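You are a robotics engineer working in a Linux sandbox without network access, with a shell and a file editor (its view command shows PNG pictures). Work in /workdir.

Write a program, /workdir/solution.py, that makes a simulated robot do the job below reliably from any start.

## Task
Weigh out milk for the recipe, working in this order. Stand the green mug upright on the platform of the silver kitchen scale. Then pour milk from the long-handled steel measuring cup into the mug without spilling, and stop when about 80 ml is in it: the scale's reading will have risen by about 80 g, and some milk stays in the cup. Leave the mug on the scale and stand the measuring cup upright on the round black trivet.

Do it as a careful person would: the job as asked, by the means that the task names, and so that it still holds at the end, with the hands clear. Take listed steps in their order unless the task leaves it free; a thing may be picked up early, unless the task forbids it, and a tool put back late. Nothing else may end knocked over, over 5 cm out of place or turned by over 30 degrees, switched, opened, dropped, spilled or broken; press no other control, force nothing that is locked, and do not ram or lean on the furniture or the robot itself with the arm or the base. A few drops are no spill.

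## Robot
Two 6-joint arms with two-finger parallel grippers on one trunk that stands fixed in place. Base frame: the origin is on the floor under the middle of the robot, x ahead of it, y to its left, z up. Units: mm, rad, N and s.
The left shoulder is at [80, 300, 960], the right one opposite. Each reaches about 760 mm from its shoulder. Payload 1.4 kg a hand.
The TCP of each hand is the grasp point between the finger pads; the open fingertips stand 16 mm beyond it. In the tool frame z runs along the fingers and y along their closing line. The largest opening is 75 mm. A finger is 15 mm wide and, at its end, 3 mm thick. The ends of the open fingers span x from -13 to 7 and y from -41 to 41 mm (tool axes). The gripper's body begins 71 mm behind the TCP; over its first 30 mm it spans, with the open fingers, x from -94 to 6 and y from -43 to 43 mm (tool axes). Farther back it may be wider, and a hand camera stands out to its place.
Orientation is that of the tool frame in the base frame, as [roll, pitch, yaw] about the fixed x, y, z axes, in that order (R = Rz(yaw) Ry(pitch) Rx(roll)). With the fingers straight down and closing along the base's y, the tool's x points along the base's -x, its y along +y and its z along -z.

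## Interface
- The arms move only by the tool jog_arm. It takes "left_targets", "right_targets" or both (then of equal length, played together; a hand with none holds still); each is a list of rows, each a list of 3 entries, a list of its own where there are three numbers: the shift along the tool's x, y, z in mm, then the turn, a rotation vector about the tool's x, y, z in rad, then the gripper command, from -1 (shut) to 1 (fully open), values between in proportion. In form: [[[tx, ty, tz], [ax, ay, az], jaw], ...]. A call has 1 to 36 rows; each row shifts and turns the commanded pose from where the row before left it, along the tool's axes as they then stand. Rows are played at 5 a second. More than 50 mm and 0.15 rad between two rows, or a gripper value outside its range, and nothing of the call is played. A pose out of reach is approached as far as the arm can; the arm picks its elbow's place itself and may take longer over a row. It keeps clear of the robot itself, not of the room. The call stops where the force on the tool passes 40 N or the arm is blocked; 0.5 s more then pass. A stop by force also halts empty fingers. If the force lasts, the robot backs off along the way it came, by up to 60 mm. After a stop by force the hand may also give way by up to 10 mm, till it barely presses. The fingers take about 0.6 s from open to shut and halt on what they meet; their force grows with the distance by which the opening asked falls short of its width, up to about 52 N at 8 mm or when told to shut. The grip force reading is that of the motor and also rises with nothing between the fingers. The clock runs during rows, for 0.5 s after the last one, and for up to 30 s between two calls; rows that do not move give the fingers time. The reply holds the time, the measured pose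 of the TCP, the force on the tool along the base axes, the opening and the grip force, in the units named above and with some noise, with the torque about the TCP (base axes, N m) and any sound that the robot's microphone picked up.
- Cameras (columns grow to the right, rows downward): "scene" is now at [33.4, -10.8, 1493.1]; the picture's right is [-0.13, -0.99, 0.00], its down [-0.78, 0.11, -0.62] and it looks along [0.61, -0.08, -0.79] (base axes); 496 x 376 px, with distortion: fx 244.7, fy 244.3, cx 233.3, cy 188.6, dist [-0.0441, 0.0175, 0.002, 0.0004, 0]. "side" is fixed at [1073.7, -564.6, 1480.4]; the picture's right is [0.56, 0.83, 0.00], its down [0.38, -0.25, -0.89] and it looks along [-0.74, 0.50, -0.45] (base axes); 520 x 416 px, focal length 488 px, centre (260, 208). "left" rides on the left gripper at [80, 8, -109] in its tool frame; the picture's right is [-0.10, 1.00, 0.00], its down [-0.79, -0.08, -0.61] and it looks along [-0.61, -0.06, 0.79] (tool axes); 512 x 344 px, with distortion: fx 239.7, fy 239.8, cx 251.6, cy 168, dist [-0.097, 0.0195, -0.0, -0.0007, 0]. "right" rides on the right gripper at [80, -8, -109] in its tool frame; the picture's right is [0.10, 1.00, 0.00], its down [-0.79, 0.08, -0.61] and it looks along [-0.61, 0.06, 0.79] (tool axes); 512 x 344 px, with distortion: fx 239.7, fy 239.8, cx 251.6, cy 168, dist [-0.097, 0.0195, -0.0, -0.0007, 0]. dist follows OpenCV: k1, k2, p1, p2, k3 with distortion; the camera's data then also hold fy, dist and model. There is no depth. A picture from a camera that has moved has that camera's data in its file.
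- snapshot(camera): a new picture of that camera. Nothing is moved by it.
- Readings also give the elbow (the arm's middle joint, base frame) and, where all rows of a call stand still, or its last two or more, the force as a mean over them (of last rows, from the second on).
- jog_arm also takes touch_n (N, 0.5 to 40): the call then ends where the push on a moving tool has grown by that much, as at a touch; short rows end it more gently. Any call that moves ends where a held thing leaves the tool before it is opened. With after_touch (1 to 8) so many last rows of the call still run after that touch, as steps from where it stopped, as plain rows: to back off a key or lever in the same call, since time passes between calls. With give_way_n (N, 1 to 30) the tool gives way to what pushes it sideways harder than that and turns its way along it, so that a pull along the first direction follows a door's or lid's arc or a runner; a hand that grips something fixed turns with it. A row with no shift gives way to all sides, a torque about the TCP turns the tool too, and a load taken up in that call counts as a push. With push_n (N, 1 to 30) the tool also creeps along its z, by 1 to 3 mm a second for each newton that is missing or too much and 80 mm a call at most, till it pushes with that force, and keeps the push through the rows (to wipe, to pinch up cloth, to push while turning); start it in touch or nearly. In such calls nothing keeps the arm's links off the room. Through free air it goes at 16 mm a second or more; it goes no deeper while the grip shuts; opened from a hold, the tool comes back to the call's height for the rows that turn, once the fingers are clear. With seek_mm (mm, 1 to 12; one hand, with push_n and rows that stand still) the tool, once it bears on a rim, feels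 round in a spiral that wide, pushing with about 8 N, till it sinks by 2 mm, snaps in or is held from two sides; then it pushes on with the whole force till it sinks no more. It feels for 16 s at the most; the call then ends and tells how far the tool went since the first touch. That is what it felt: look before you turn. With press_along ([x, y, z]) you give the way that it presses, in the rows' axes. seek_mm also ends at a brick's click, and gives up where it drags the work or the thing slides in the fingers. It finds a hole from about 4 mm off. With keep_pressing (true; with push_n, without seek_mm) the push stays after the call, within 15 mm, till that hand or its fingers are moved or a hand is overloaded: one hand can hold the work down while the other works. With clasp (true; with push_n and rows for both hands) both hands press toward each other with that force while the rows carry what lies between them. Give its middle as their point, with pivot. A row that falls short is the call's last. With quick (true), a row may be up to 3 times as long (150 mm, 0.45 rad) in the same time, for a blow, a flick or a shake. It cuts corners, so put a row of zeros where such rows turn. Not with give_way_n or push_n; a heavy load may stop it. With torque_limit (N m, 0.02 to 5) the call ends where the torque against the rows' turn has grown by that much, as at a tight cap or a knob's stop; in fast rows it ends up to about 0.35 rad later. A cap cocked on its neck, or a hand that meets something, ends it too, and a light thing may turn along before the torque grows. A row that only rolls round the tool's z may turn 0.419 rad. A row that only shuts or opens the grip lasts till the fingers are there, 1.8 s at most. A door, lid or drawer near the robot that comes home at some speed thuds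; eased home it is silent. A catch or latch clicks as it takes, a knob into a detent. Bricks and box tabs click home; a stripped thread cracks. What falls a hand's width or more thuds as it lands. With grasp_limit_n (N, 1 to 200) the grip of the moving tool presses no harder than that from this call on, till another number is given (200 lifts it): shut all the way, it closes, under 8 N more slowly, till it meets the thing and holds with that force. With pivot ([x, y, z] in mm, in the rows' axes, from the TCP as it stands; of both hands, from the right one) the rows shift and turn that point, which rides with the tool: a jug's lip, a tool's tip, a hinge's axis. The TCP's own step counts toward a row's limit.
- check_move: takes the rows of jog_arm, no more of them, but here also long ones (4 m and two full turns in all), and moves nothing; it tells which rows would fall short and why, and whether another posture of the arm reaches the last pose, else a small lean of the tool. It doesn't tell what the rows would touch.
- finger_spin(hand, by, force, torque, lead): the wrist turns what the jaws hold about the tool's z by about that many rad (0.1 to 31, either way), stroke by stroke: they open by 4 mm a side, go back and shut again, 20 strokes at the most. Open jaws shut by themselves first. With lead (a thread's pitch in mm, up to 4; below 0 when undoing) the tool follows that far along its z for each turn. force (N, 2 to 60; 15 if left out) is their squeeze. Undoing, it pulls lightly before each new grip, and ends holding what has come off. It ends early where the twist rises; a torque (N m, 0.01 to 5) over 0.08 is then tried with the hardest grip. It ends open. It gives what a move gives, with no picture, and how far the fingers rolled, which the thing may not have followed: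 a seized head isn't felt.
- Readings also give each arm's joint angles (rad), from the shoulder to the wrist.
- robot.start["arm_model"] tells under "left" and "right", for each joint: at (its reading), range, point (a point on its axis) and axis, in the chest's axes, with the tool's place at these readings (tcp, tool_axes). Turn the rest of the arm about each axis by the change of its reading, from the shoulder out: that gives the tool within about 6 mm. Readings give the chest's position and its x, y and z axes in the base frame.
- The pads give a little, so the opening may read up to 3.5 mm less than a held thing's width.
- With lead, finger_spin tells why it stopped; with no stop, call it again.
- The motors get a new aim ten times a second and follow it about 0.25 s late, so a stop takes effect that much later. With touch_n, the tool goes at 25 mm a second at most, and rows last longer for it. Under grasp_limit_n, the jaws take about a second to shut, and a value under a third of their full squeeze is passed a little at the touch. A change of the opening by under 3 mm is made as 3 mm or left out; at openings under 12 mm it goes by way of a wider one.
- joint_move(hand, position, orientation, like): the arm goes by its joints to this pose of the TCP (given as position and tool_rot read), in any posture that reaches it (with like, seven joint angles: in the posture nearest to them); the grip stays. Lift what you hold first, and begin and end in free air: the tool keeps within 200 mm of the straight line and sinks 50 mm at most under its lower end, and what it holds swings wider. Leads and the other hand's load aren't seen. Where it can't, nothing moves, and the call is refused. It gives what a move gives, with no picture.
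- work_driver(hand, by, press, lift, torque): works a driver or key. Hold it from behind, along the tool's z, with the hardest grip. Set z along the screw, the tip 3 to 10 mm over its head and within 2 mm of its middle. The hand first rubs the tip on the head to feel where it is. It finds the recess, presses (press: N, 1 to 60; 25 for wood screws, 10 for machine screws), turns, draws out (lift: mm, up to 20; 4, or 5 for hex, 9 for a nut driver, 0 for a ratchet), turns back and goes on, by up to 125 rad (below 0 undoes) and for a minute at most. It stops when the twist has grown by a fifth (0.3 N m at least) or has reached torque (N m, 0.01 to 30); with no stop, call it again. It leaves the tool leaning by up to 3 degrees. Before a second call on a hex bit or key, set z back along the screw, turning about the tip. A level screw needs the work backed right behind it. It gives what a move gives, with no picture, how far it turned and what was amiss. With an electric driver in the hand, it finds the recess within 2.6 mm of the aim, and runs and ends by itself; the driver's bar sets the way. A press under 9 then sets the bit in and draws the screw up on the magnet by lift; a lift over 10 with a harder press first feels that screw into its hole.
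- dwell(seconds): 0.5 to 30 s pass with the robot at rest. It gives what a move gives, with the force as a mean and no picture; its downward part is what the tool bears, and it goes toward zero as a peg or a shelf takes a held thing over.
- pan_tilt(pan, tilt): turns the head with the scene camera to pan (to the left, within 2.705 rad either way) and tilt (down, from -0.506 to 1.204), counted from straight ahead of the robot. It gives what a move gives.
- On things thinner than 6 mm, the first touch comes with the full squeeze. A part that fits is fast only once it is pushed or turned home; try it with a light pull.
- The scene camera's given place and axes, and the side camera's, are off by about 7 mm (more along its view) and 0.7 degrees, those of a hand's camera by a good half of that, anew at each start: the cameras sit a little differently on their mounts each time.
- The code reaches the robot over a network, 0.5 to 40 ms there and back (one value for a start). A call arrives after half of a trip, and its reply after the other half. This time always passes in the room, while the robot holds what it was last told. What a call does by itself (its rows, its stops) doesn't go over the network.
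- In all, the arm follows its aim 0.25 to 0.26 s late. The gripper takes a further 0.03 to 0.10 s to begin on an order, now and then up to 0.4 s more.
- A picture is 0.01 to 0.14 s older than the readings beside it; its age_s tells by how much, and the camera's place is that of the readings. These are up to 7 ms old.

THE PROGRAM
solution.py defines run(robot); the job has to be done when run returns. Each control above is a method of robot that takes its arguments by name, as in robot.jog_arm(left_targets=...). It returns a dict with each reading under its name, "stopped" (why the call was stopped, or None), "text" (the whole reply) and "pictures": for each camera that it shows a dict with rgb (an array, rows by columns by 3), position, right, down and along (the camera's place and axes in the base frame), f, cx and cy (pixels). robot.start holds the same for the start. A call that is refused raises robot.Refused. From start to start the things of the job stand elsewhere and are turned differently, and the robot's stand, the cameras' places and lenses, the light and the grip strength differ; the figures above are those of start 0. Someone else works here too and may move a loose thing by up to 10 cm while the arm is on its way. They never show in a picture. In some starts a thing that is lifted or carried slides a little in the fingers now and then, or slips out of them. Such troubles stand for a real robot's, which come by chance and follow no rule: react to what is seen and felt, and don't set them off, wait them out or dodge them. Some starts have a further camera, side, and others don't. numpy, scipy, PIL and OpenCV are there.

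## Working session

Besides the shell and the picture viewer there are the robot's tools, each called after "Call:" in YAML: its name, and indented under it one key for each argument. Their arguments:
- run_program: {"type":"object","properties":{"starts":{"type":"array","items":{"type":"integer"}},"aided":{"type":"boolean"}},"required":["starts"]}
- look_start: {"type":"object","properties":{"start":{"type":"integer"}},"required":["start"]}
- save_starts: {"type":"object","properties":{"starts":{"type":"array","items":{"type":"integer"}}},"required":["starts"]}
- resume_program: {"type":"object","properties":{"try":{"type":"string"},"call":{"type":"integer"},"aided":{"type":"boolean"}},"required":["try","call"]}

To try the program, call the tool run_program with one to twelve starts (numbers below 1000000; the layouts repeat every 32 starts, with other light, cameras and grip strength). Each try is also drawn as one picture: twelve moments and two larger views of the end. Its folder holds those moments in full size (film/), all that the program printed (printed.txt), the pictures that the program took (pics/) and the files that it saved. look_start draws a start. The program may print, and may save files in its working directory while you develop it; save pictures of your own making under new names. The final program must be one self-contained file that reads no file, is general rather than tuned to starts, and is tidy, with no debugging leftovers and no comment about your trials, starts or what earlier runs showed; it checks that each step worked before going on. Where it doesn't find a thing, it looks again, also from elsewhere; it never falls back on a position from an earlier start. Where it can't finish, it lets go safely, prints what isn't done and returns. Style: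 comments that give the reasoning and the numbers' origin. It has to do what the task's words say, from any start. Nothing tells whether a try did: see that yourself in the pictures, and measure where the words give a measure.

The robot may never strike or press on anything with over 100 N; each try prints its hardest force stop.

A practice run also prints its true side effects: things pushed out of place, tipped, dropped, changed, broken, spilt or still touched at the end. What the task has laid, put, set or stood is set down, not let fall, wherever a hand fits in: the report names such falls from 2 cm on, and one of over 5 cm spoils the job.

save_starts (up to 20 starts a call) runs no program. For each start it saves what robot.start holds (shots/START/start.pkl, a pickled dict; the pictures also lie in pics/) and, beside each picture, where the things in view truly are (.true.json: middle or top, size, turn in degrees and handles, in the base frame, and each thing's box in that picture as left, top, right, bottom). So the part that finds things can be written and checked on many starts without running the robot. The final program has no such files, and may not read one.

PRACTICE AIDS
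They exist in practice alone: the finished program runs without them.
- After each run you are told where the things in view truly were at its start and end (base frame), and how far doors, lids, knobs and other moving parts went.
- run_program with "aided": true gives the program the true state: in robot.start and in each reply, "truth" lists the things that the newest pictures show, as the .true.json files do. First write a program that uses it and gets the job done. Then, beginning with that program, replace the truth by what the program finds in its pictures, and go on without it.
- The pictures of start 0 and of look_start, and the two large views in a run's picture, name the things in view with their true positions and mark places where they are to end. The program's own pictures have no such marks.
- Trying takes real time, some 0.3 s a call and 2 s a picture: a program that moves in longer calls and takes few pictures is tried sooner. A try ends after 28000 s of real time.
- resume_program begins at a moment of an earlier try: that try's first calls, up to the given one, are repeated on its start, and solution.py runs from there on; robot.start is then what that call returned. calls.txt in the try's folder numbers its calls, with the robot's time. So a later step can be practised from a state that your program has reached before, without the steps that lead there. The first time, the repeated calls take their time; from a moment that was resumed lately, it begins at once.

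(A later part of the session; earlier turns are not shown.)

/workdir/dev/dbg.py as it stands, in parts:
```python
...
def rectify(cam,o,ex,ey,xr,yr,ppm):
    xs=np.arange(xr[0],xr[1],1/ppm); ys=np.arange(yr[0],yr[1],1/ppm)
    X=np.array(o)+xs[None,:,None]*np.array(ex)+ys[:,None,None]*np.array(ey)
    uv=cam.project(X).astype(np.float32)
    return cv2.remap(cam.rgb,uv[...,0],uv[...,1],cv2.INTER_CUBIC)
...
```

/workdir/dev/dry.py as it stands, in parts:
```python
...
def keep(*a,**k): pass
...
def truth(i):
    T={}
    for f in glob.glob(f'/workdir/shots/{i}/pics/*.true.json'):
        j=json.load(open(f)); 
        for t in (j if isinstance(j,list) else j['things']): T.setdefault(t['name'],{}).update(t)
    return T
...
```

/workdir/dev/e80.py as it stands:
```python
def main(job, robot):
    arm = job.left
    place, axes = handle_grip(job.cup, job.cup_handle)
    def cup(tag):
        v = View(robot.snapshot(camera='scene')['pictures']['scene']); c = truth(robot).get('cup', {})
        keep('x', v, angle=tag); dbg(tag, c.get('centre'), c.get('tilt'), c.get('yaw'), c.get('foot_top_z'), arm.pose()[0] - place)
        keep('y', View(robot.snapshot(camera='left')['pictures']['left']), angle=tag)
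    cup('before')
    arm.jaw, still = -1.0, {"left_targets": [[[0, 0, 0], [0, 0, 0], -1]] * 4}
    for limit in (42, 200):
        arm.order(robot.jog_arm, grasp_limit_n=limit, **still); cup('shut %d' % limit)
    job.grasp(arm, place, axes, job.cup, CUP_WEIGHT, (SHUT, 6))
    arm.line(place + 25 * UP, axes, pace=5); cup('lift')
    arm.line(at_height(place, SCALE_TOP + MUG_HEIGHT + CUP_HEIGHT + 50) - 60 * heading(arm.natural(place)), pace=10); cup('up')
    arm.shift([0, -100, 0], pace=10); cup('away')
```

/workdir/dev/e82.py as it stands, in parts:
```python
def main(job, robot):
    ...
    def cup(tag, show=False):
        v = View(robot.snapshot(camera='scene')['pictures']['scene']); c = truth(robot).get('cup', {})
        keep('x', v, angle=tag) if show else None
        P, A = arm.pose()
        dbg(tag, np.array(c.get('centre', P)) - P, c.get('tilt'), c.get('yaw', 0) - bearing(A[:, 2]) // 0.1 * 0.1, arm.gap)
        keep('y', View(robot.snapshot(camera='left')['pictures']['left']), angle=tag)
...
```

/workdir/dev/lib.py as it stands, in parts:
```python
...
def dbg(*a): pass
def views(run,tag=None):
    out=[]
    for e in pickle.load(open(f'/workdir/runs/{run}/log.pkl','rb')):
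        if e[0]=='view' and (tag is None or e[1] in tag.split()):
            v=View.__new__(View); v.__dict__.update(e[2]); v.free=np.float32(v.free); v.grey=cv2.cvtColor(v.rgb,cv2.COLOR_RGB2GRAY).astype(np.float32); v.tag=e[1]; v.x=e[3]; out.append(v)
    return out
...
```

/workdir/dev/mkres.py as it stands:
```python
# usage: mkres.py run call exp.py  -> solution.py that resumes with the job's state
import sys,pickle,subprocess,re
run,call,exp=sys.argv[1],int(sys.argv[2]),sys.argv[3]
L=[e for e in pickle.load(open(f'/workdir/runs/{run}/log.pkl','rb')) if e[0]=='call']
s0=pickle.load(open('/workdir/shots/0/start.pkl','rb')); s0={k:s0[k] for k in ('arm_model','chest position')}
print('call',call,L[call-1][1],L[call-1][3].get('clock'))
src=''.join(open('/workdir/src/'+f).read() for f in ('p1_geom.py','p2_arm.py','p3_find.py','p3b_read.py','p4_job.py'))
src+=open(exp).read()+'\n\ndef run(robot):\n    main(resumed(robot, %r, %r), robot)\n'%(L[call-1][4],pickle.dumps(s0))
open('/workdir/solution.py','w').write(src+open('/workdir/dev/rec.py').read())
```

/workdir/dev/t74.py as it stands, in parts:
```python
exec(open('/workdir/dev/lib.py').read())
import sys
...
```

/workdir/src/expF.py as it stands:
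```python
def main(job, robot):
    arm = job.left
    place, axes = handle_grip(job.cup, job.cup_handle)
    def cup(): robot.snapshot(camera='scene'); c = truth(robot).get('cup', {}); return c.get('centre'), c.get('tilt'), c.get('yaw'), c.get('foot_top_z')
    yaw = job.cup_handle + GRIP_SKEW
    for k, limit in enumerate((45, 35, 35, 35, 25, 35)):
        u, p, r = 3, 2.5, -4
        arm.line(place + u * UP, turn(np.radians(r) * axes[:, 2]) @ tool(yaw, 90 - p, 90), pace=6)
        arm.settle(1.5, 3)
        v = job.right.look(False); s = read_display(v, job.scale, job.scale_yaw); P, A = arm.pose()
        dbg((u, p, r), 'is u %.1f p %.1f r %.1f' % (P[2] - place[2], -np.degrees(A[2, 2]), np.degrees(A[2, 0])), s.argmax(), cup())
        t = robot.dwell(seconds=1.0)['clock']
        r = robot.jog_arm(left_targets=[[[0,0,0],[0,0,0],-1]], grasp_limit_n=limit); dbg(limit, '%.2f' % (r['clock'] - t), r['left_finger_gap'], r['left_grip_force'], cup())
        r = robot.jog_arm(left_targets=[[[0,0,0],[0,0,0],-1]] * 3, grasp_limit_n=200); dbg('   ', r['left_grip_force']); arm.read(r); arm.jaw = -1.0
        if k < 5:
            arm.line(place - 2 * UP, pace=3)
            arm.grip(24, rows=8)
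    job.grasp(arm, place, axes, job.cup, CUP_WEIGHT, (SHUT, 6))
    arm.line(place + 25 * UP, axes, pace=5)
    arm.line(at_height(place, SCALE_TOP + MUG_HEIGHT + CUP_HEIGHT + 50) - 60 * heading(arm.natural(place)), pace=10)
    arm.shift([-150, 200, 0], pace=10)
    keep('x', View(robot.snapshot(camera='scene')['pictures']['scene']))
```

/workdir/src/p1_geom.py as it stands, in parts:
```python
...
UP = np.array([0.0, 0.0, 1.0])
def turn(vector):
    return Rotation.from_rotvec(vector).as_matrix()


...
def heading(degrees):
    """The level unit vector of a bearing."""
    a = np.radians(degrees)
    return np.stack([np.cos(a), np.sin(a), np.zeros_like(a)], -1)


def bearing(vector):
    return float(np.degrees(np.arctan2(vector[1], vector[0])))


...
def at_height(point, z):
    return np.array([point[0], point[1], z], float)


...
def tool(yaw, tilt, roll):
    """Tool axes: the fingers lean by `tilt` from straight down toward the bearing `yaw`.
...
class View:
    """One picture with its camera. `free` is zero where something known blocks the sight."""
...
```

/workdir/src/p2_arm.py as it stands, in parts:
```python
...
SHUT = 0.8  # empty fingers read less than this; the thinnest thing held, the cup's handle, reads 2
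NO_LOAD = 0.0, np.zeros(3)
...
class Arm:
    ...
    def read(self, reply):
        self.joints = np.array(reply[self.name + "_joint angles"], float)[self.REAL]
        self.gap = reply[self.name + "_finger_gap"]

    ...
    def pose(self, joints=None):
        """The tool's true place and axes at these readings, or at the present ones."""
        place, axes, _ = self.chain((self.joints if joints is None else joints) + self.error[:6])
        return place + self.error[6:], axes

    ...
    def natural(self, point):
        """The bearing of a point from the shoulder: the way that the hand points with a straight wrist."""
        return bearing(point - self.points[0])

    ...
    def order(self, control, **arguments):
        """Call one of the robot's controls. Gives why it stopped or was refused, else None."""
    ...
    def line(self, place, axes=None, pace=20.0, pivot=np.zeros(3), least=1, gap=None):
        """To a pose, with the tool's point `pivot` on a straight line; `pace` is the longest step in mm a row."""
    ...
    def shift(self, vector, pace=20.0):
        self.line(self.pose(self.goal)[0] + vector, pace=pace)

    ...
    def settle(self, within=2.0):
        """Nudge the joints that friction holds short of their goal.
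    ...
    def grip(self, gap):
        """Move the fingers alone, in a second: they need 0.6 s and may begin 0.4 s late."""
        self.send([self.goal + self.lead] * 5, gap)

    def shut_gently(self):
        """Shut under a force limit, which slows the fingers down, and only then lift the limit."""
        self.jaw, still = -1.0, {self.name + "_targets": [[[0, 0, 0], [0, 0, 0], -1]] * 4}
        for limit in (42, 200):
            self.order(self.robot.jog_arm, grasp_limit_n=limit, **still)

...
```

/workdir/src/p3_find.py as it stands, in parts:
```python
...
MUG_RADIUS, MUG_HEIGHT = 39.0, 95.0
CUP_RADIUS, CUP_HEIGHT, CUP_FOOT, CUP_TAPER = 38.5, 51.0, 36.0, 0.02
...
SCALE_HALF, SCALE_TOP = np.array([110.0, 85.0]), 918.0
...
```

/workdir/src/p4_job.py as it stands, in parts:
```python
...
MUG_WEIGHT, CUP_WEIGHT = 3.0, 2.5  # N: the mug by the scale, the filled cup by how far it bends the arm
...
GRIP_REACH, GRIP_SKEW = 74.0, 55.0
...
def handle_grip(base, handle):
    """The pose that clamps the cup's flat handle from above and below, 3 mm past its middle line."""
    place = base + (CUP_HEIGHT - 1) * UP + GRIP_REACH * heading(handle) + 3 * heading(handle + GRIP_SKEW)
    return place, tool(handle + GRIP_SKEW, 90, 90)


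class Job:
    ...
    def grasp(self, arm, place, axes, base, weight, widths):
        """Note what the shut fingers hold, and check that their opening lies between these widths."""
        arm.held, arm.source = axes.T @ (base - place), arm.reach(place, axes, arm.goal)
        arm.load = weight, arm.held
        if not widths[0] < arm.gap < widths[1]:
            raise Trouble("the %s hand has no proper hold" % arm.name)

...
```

View /workdir/dev/a.png

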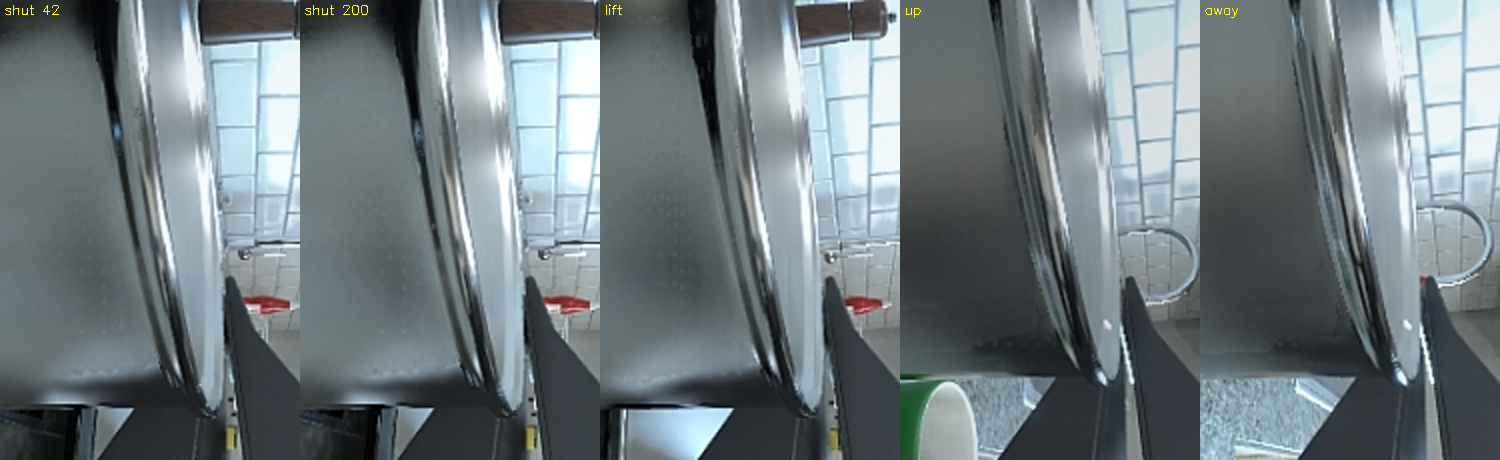

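```bash
cd /workdir && cat > dev/e83.py <<'EOF'


def main(job, robot):
    arm = job.left
    place, axes = handle_grip(job.cup, job.cup_handle)
    last = [None]
    def edge(v):
        g = cv2.GaussianBlur(v.grey, (0, 0), 1.5)
        return np.hypot(cv2.Sobel(g, cv2.CV_32F, 1, 0), cv2.Sobel(g, cv2.CV_32F, 0, 1))
    def cup(tag):
        r = robot.last
        v = View(robot.snapshot(camera='left')['pictures']['left']); c = truth(robot).get('cup', {})
        P, A = arm.pose(); now = np.r_[np.array(c.get('centre', P)) - P, c.get('yaw', 0) - bearing(A[:, 2])]
        dbg(tag, now, c.get('tilt'), arm.gap, r['left_grip_force'], r['clock'])
        keep('y', v, angle=tag)
    arm.jaw, still = -1.0, {"left_targets": [[[0, 0, 0], [0, 0, 0], -1]] * 4}
    for limit in LIMITS:
        arm.order(robot.jog_arm, grasp_limit_n=limit, **still)
    job.grasp(arm, place, axes, job.cup, CUP_WEIGHT, (SHUT, 6))
    arm.line(place + 25 * UP, axes, pace=5); cup('lift')
    end = at_height(place, SCALE_TOP + MUG_HEIGHT + CUP_HEIGHT + 50) - 60 * heading(arm.natural(place))
    for k in range(12):
        arm.line(end, pace=10); cup('up%d' % k)
        arm.line(place + 25 * UP, pace=10); cup('down%d' % k)
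        if k % 2: keep('x', View(robot.snapshot(camera='scene')['pictures']['scene']), angle=k)
    arm.line(end, pace=10); arm.shift([0, -120, 0], pace=10)
    keep('x', View(robot.snapshot(camera='scene')['pictures']['scene']), angle='end')
EOF
(cat dev/e83.py; echo "LIMITS = (42, 200)") > dev/e.py; python3 dev/mkres.py 042_start113 56 dev/e.py
cat > dev/t75.py <<'EOF'
exec(open('/workdir/dev/lib.py').read())
import sys
rows=[]
for run in sys.argv[1:]:
    ims=[]
    for v in views(run,'x'):
        im=rectify(v,[659,117,900],[0,-1,0],[-1,0,0],(-200,100),(-170,90),0.7)[:,:,::-1].copy(); cv2.putText(im,str(v.x['angle']),(4,14),0,0.45,(0,255,255)); ims.append(im)
    rows.append(np.hstack(ims))
    ims=[]
    for v in views(run,'y'):
        im=v.rgb[130:250,205:263,::-1].copy(); cv2.putText(im,str(v.x['angle']),(1,10),0,0.35,(0,255,255)); ims.append(im)
    if ims: rows.append(np.hstack(ims))
W=max(r.shape[1] for r in rows)
cv2.imwrite('/workdir/dev/a.png',np.vstack([np.pad(r,((0,0),(0,W-r.shape[1]),(0,0))) for r in rows]))
EOF
```

```text
call 56 jog_arm 99.0
```

Call:
resume_program:
  try: "042_start113"
  call: 56
  aided: true

```text
start 113: the program ran to its end; ended at 243 s after 61 calls; force stops 0; side effects: cup is still touched; something was spilt; picture: runs/047_start113/film.png
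truly, at the start (base frame, mm): mug middle [396.0, -221.0, 947.0], turned 112.0 degrees; kitchen scale pan top [588.0, -50.0, 918.0], turned -90.0 degrees; measuring cup middle [659.0, 73.0, 926.0], turned -90.0 degrees; trivet top [431.0, 182.0, 918.0], turned -84.0 degrees; trivet middle [431.0, 182.0, 909.0], turned -84.0 degrees; crumb tub middle [722.0, 375.0, 926.0], turned -73.0 degrees
truly, at the end (base frame, mm): mug middle [567.0, -52.0, 965.0], turned 154.0 degrees; kitchen scale pan top [588.0, -50.0, 918.0], turned -90.0 degrees; measuring cup middle [589.0, -14.0, 1098.0], turned -77.0 degrees; trivet top [431.0, 182.0, 918.0], turned -84.0 degrees; kitchen scale tare button middle [484.0, -105.0, 919.0], slid to -0.0 (shut 0.0, open 2.0); kitchen scale middle [570.0, -50.0, 909.0], turned -90.0 degrees; top right drawer unit drawer middle [559.0, -200.0, 781.0], slid to 0.0 (shut 0.0, open 475.0); trivet middle [431.0, 182.0, 909.0], turned -84.0 degrees; second right drawer unit drawer middle [559.0, -200.0, 637.0], slid to 0.0 (shut 0.0, open 475.0); lid middle [970.0, -40.0, 1054.0], turned -80.0 degrees; herb jar lid middle [834.0, 243.0, 1028.0], turned 11.0 degrees; jar of pasta sauce middle [970.0, -40.0, 979.0], turned -80.0 degrees; herb jar middle [834.0, 243.0, 967.0], turned 11.0 degrees; breadcrumb canister lid middle [1000.0, 70.0, 1019.0], turned -100.0 degrees
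truly, parts that move: kitchen scale tare button slides from 0 (shut) to 2 (open) mm: -0 at the start, -0 to -0 on the way, -0 at the end; top right drawer unit drawer slides from 0 (shut) to 475 (open) mm: 0 at the start, 0 to 0 on the way, 0 at the end; second right drawer unit drawer slides from 0 (shut) to 475 (open) mm: 0 at the start, 0 to 0 on the way, 0 at the end
```

```bash
cd /workdir && cat runs/047_start113/dbg.txt; python3 dev/t75.py 047_start113
```

```text
lift [ -4.6  26.8 -22.7 -56.2] 0 2.3 53.6 104.8
up0 [ -1.   29.4 -19.2 -58.2] 0 2.3 53.1 110.1
down0 [ -7.3  29.9 -22.1 -57. ] 1 2.3 52.2 115.4
up1 [ -5.4  31.1 -20.5 -56.9] 0 2.3 52.9 120.8
down1 [-10.8  29.2 -22.4 -53.1] 1 2.3 53.9 126.1
up2 [ -9.1  32.  -21.  -52.9] 1 2.3 53.2 131.5
down2 [-10.8  29.4 -22.7 -53. ] 1 2.3 53.0 136.8
up3 [ -8.9  31.3 -20.  -52.9] 0 2.3 53.0 142.1
down3 [-10.8  30.4 -22.9 -53. ] 1 2.3 52.5 147.5
up4 [ -9.1  32.  -20.6 -52.9] 1 2.3 53.1 152.8
down4 [-11.5  29.6 -22.2 -53.1] 1 2.3 53.3 158.2
up5 [ -9.   31.  -19.6 -53. ] 1 2.3 53.1 163.5
down5 [-11.5  29.6 -21.9 -53.1] 1 2.3 53.5 168.8
up6 [ -8.9  31.  -19.6 -53. ] 1 2.3 52.8 174.2
down6 [-11.2  29.4 -22.1 -53.2] 1 2.3 53.3 179.5
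up7 [-10.6  31.2 -20.  -49.6] 1 2.3 53.3 184.9
down7 [-12.2  31.5 -21.6 -50.1] 1 2.3 52.9 190.2
up8 [-10.5  31.9 -19.6 -50. ] 1 2.3 52.7 195.6
down8 [-15.3  31.5 -22.1 -45.1] 1 2.3 52.6 200.9
up9 [-14.2  31.7 -21.3 -45.2] 1 2.3 53.5 206.2
down9 [-15.6  31.  -23.  -45. ] 1 2.3 52.8 211.6
up10 [-14.3  30.7 -20.6 -45.9] 0 2.3 53.0 216.9
down10 [-20.8  30.4 -22.4 -41.9] 1 2.3 52.9 222.3
up11 [-18.   31.9 -21.1 -41.8] 1 2.3 53.1 227.6
down11 [-21.6  30.1 -22.9 -41.9] 2 2.3 52.6 232.9
```

View /workdir/dev/a.png

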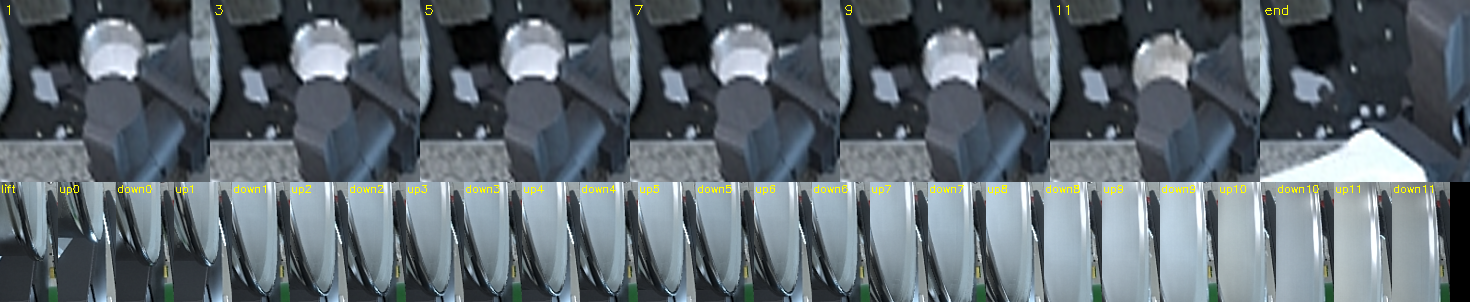

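```bash
cd /workdir && cat > dev/e84.py <<'EOF'


def main(job, robot):
    arm = job.left
    place, axes = handle_grip(job.cup, job.cup_handle)
    yaw = job.cup_handle + GRIP_SKEW
    nosed = turn(np.radians(-4) * axes[:, 2]) @ tool(yaw, 90 - 2.5, 90)
    def cup(tag):
        r = robot.last
        v = View(robot.snapshot(camera='left')['pictures']['left']); c = truth(robot).get('cup', {})
        P, A = arm.pose(); now = np.r_[np.array(c.get('centre', P)) - P, c.get('yaw', 0) - bearing(A[:, 2])]
        dbg(tag, now, c.get('tilt'), arm.gap, r['left_grip_force'], r['clock'])
        keep('y', v, angle=tag)
    end = at_height(place, SCALE_TOP + MUG_HEIGHT + CUP_HEIGHT + 50) - 60 * heading(arm.natural(place))
    for k, limits in enumerate(CYCLES):
        arm.jaw, still = -1.0, {"left_targets": [[[0, 0, 0], [0, 0, 0], -1]] * 4}
        for limit in limits:
            arm.order(robot.jog_arm, grasp_limit_n=limit, **still)
        job.grasp(arm, place, axes, job.cup, CUP_WEIGHT, (SHUT, 6))
        arm.line(place + 25 * UP, axes, pace=5); cup('lift%d' % k)
        arm.line(end, pace=10); cup('up')
        arm.line(place + 25 * UP, pace=10); cup('down')
        keep('x', View(robot.snapshot(camera='scene')['pictures']['scene']), angle=k)
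        if k < len(CYCLES) - 1:
            arm.line(place + 5 * UP, nosed, pace=5)
            arm.load = NO_LOAD
            arm.line(place + 3 * UP, nosed, pace=1, least=4)
            arm.grip(24); arm.grip(24); arm.settle(1.5)
    arm.line(end, pace=10); arm.shift([0, -120, 0], pace=10)
    keep('x', View(robot.snapshot(camera='scene')['pictures']['scene']), angle='end')
EOF
(cat dev/e84.py; echo "CYCLES = [(42,)] * 6") > dev/e.py; python3 dev/mkres.py 042_start113 56 dev/e.py
```

```text
call 56 jog_arm 99.0
```

Call:
resume_program:
  try: "042_start113"
  call: 56
  aided: true

```text
start 113: the program ran to its end; ended at 241 s after 84 calls; force stops 0; side effects: spilled 14 ml or g; cup is still touched; something was spilt; picture: runs/048_start113/film.png
truly, at the start (base frame, mm): mug middle [396.0, -221.0, 947.0], turned 112.0 degrees; kitchen scale pan top [588.0, -50.0, 918.0], turned -90.0 degrees; measuring cup middle [659.0, 73.0, 926.0], turned -90.0 degrees; trivet top [431.0, 182.0, 918.0], turned -84.0 degrees; trivet middle [431.0, 182.0, 909.0], turned -84.0 degrees; crumb tub middle [722.0, 375.0, 926.0], turned -73.0 degrees
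truly, at the end (base frame, mm): mug middle [567.0, -52.0, 965.0], turned 154.0 degrees; kitchen scale pan top [588.0, -50.0, 918.0], turned -90.0 degrees; measuring cup middle [594.0, -13.0, 1103.0], turned -82.0 degrees; trivet top [431.0, 182.0, 918.0], turned -84.0 degrees; kitchen scale tare button middle [484.0, -105.0, 919.0], slid to -0.0 (shut 0.0, open 2.0); kitchen scale middle [570.0, -50.0, 909.0], turned -90.0 degrees; top right drawer unit drawer middle [559.0, -200.0, 781.0], slid to 0.0 (shut 0.0, open 475.0); trivet middle [431.0, 182.0, 909.0], turned -84.0 degrees; second right drawer unit drawer middle [559.0, -200.0, 637.0], slid to 0.0 (shut 0.0, open 475.0); lid middle [970.0, -40.0, 1054.0], turned -80.0 degrees; herb jar lid middle [834.0, 243.0, 1028.0], turned 11.0 degrees; jar of pasta sauce middle [970.0, -40.0, 979.0], turned -80.0 degrees; herb jar middle [834.0, 243.0, 967.0], turned 11.0 degrees; breadcrumb canister lid middle [1000.0, 70.0, 1019.0], turned -100.0 degrees
truly, parts that move: kitchen scale tare button slides from 0 (shut) to 2 (open) mm: -0 at the start, -0 to -0 on the way, -0 at the end; top right drawer unit drawer slides from 0 (shut) to 475 (open) mm: 0 at the start, 0 to 0 on the way, 0 at the end; second right drawer unit drawer slides from 0 (shut) to 475 (open) mm: 0 at the start, 0 to 0 on the way, 0 at the end
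```

```bash
cd /workdir && cat runs/048_start113/dbg.txt | paste - - -; python3 dev/t75.py 048_start113
```

```text
lift0 [ -5.5  24.9 -21.7 -55.9] 0 2.3 52.7 103.5	up [ -3.4  26.2 -20.1 -56.3] 0 2.3 52.8 108.8	down [ -6.1  24.3 -22.  -55.8] 1 2.3 52.3 114.2
lift1 [ -6.5  25.6 -23.1 -55.1] 1 2.3 52.9 125.9	up [ -0.8  31.7 -19.6 -61.1] 1 2.3 53.2 131.2	down [ -2.   31.8 -21.9 -61.2] 1 2.3 53.3 136.6
lift2 [ -4.   32.  -22.5 -59.3] 1 2.1 53.2 149.0	up [ -1.8  33.7 -19.9 -59.1] 0 2.1 52.4 154.4	down [ -4.1  32.1 -22.4 -59.2] 1 2.1 52.9 159.7
lift3 [ -7.1  31.8 -22.  -57.2] 0 2.1 53.0 171.8	up [ -4.   32.7 -19.6 -57.1] 1 2.1 52.8 177.2	down [ -7.   30.4 -21.5 -57.3] 1 2.1 52.8 182.5
lift4 [ -8.7  31.  -22.8 -54.4] 1 2.1 53.2 197.0	up [ -5.8  31.8 -20.9 -54.9] 1 2.1 53.3 202.3	down [-12.1  32.5 -22.5 -51.1] 1 2.3 53.3 207.7
lift5 [-13.2  32.7 -23.1 -50.4] 1 2.1 52.6 220.5	up [-13.   33.1 -20.5 -47.3] 1 2.1 52.9 225.9	down [-15.2  32.3 -21.4 -47.4] 1 2.1 52.7 231.2
```

View /workdir/dev/a.png

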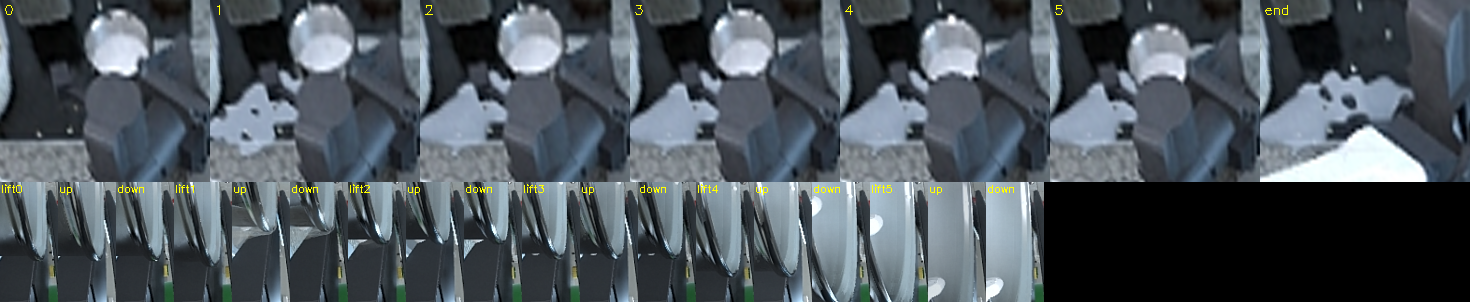

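```bash
cd /workdir && for d in runs/041_* runs/042_*; do echo -n "$(basename $d | cut -c10-): $(grep -h '^tip\|^read' $d/dbg.txt | awk '/^tip/{t=$2} /^read/{if(t>0 && $2>308 && $2<400 && !s){printf "%.0f", t-($2-300)/3.7; s=1}}'); "; done; echo; cat > dev/e85.py <<'EOF'


def main(job, robot):
    arm = job.left
    place, axes = handle_grip(job.cup, job.cup_handle)
    def cup(tag):
        r = robot.last
        v = View(robot.snapshot(camera='left')['pictures']['left']); c = truth(robot).get('cup', {})
        P, A = arm.pose(); now = np.r_[np.array(c.get('centre', P)) - P, c.get('yaw', 0) - bearing(A[:, 2])]
        dbg(tag, now, c.get('tilt'), arm.gap, r['left_grip_force'], r['clock'])
        keep('y', v, angle=tag)
    arm.shut_gently()
    job.grasp(arm, place, axes, job.cup, CUP_WEIGHT, (SHUT, 6))
    leaned = turn(np.radians(LEAN) * heading(job.cup_handle + 90)) @ axes
    arm.line(place + 25 * UP, axes, pace=5)
    arm.line(place + 90 * UP - 25 * heading(arm.natural(place)), leaned, pace=10); cup('up')
    r = robot.jog_arm(left_targets=[[[0, 0.6, 0], [0, 0, 0], j] for j in (-1, OPEN / 37.5 - 1, -1, -1, -1)]); arm.read(r); cup('pulse')
    arm.line(place + 160 * UP + [-50, -90, 0], axes, pace=18)
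    keep('x', View(robot.snapshot(camera='scene')['pictures']['scene']), angle='lean %d open %d' % (LEAN, OPEN))
EOF
(cat dev/e85.py; echo "LEAN, OPEN = 0, 12.5") > dev/e.py; python3 dev/mkres.py 042_start117 51 dev/e.py
```

```text
100: 32; 101: 33; 102: 30; 103: 30; 104: 30; 105: 33; 106: 28; 107: 32; 96: 29; 97: 30; 98: 30; 99: 30; 108: 34; 109: 29; 110: 30; 111: 31; 112: 30; 113: 31; 114: 33; 115: 33; 116: 33; 117: 30; 118: 30; 119: 29; 
call 51 jog_arm 97.0
```

Call:
resume_program:
  try: "042_start117"
  call: 51
  aided: true

```text
start 117: the program ran to its end; ended at 110 s after 9 calls; force stops 0; side effects: spilled 25 ml or g; cup is still touched; something was spilt; picture: runs/049_start117/film.png
truly, at the start (base frame, mm): mug middle [504.0, -340.0, 947.0], turned 100.0 degrees; kitchen scale pan top [588.0, -50.0, 918.0], turned -90.0 degrees; measuring cup middle [659.0, 73.0, 926.0], turned -90.0 degrees; trivet top [468.0, 218.0, 918.0], turned 90.0 degrees; trivet middle [468.0, 218.0, 909.0], turned 90.0 degrees; crumb tub middle [722.0, 375.0, 926.0], turned -73.0 degrees; kitchen scale tare button middle [484.0, -105.0, 919.0], slid to -0.0 (shut 0.0, open 2.0)
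truly, at the end (base frame, mm): mug middle [571.0, -48.0, 965.0], turned 148.0 degrees; kitchen scale pan top [588.0, -50.0, 918.0], turned -90.0 degrees; measuring cup middle [611.0, -10.0, 1102.0], turned -92.0 degrees; kitchen scale tare button middle [484.0, -105.0, 919.0], slid to -0.0 (shut 0.0, open 2.0); kitchen scale middle [570.0, -50.0, 909.0], turned -90.0 degrees; top right drawer unit drawer middle [559.0, -200.0, 781.0], slid to 0.0 (shut 0.0, open 475.0); trivet middle [468.0, 218.0, 909.0], turned 90.0 degrees; lid middle [970.0, -40.0, 1054.0], turned -80.0 degrees; second right drawer unit drawer middle [559.0, -200.0, 637.0], slid to 0.0 (shut 0.0, open 475.0); herb jar lid middle [834.0, 243.0, 1028.0], turned 11.0 degrees; jar of pasta sauce middle [970.0, -40.0, 979.0], turned -80.0 degrees; herb jar middle [834.0, 243.0, 967.0], turned 11.0 degrees; breadcrumb canister lid middle [1000.0, 70.0, 1019.0], turned -100.0 degrees; breadcrumb canister middle [1000.0, 70.0, 960.0], turned -100.0 degrees
truly, parts that move: kitchen scale tare button slides from 0 (shut) to 2 (open) mm: -0 at the start, -0 to -0 on the way, -0 at the end; top right drawer unit drawer slides from 0 (shut) to 475 (open) mm: 0 at the start, 0 to 0 on the way, 0 at the end; second right drawer unit drawer slides from 0 (shut) to 475 (open) mm: 0 at the start, 0 to 0 on the way, 0 at the end
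```

```bash
cd /workdir && cat runs/049_start117/dbg.txt | paste - - -; python3 dev/t75.py 049_start117
```

```text
up [  1.3  32.8 -23.1 -56.1] 0 2.2 51.0 105.1	pulse [  3.   42.3 -21.4 -57.1] 1 2.2 51.2 107.0	
```

View /workdir/dev/a.png

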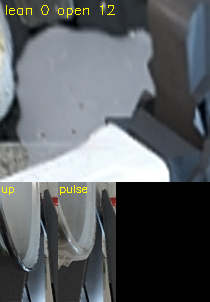

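```bash
cd /workdir && ls && ls runs | tail -20 && wc -l src/*.py && cat dev/e85.py && cat dev/mkres.py && cat dev/t75.py
```

```text
__pycache__
build.sh
dev
pics
runs
shots
solution.py
src
src_bak1
src_bak2
src_bak3
src_bak4
src_bak5
start0
041_start99
042_start108
042_start109
042_start110
042_start111
042_start112
042_start113
042_start114
042_start115
042_start116
042_start117
042_start118
042_start119
043_start113
044_start113
045_start113
046_start117
047_start113
048_start113
049_start117
    70 src/exp1.py
   128 src/exp2.py
     9 src/exp3.py
    35 src/expA.py
    38 src/expB.py
    38 src/expC.py
    23 src/expD.py
    20 src/expE.py
    22 src/expF.py
     9 src/expG.py
   304 src/p1_geom.py
   368 src/p2_arm.py
   238 src/p3_find.py
    56 src/p3b_read.py
   685 src/p4_job.py
   277 src/p4_old.py
  2320 total


def main(job, robot):
    arm = job.left
    place, axes = handle_grip(job.cup, job.cup_handle)
    def cup(tag):
        r = robot.last
        v = View(robot.snapshot(camera='left')['pictures']['left']); c = truth(robot).get('cup', {})
        P, A = arm.pose(); now = np.r_[np.array(c.get('centre', P)) - P, c.get('yaw', 0) - bearing(A[:, 2])]
        dbg(tag, now, c.get('tilt'), arm.gap, r['left_grip_force'], r['clock'])
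        keep('y', v, angle=tag)
    arm.shut_gently()
    job.grasp(arm, place, axes, job.cup, CUP_WEIGHT, (SHUT, 6))
    leaned = turn(np.radians(LEAN) * heading(job.cup_handle + 90)) @ axes
    arm.line(place + 25 * UP, axes, pace=5)
    arm.line(place + 90 * UP - 25 * heading(arm.natural(place)), leaned, pace=10); cup('up')
    r = robot.jog_arm(left_targets=[[[0, 0.6, 0], [0, 0, 0], j] for j in (-1, OPEN / 37.5 - 1, -1, -1, -1)]); arm.read(r); cup('pulse')
    arm.line(place + 160 * UP + [-50, -90, 0], axes, pace=18)
    keep('x', View(robot.snapshot(camera='scene')['pictures']['scene']), angle='lean %d open %d' % (LEAN, OPEN))
# usage: mkres.py run call exp.py  -> solution.py that resumes with the job's state
import sys,pickle,subprocess,re
run,call,exp=sys.argv[1],int(sys.argv[2]),sys.argv[3]
L=[e for e in pickle.load(open(f'/workdir/runs/{run}/log.pkl','rb')) if e[0]=='call']
s0=pickle.load(open('/workdir/shots/0/start.pkl','rb')); s0={k:s0[k] for k in ('arm_model','chest position')}
print('call',call,L[call-1][1],L[call-1][3].get('clock'))
src=''.join(open('/workdir/src/'+f).read() for f in ('p1_geom.py','p2_arm.py','p3_find.py','p3b_read.py','p4_job.py'))
src+=open(exp).read()+'\n\ndef run(robot):\n    main(resumed(robot, %r, %r), robot)\n'%(L[call-1][4],pickle.dumps(s0))
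open('/workdir/solution.py','w').write(src+open('/workdir/dev/rec.py').read())
exec(open('/workdir/dev/lib.py').read())
import sys
rows=[]
for run in sys.argv[1:]:
    ims=[]
    for v in views(run,'x'):
        im=rectify(v,[659,117,900],[0,-1,0],[-1,0,0],(-200,100),(-170,90),0.7)[:,:,::-1].copy(); cv2.putText(im,str(v.x['angle']),(4,14),0,0.45,(0,255,255)); ims.append(im)
    rows.append(np.hstack(ims))
    ims=[]
    for v in views(run,'y'):
        im=v.rgb[130:250,205:263,::-1].copy(); cv2.putText(im,str(v.x['angle']),(1,10),0,0.35,(0,255,255)); ims.append(im)
    if ims: rows.append(np.hstack(ims))
W=max(r.shape[1] for r in rows)
cv2.imwrite('/workdir/dev/a.png',np.vstack([np.pad(r,((0,0),(0,W-r.shape[1]),(0,0))) for r in rows]))
```

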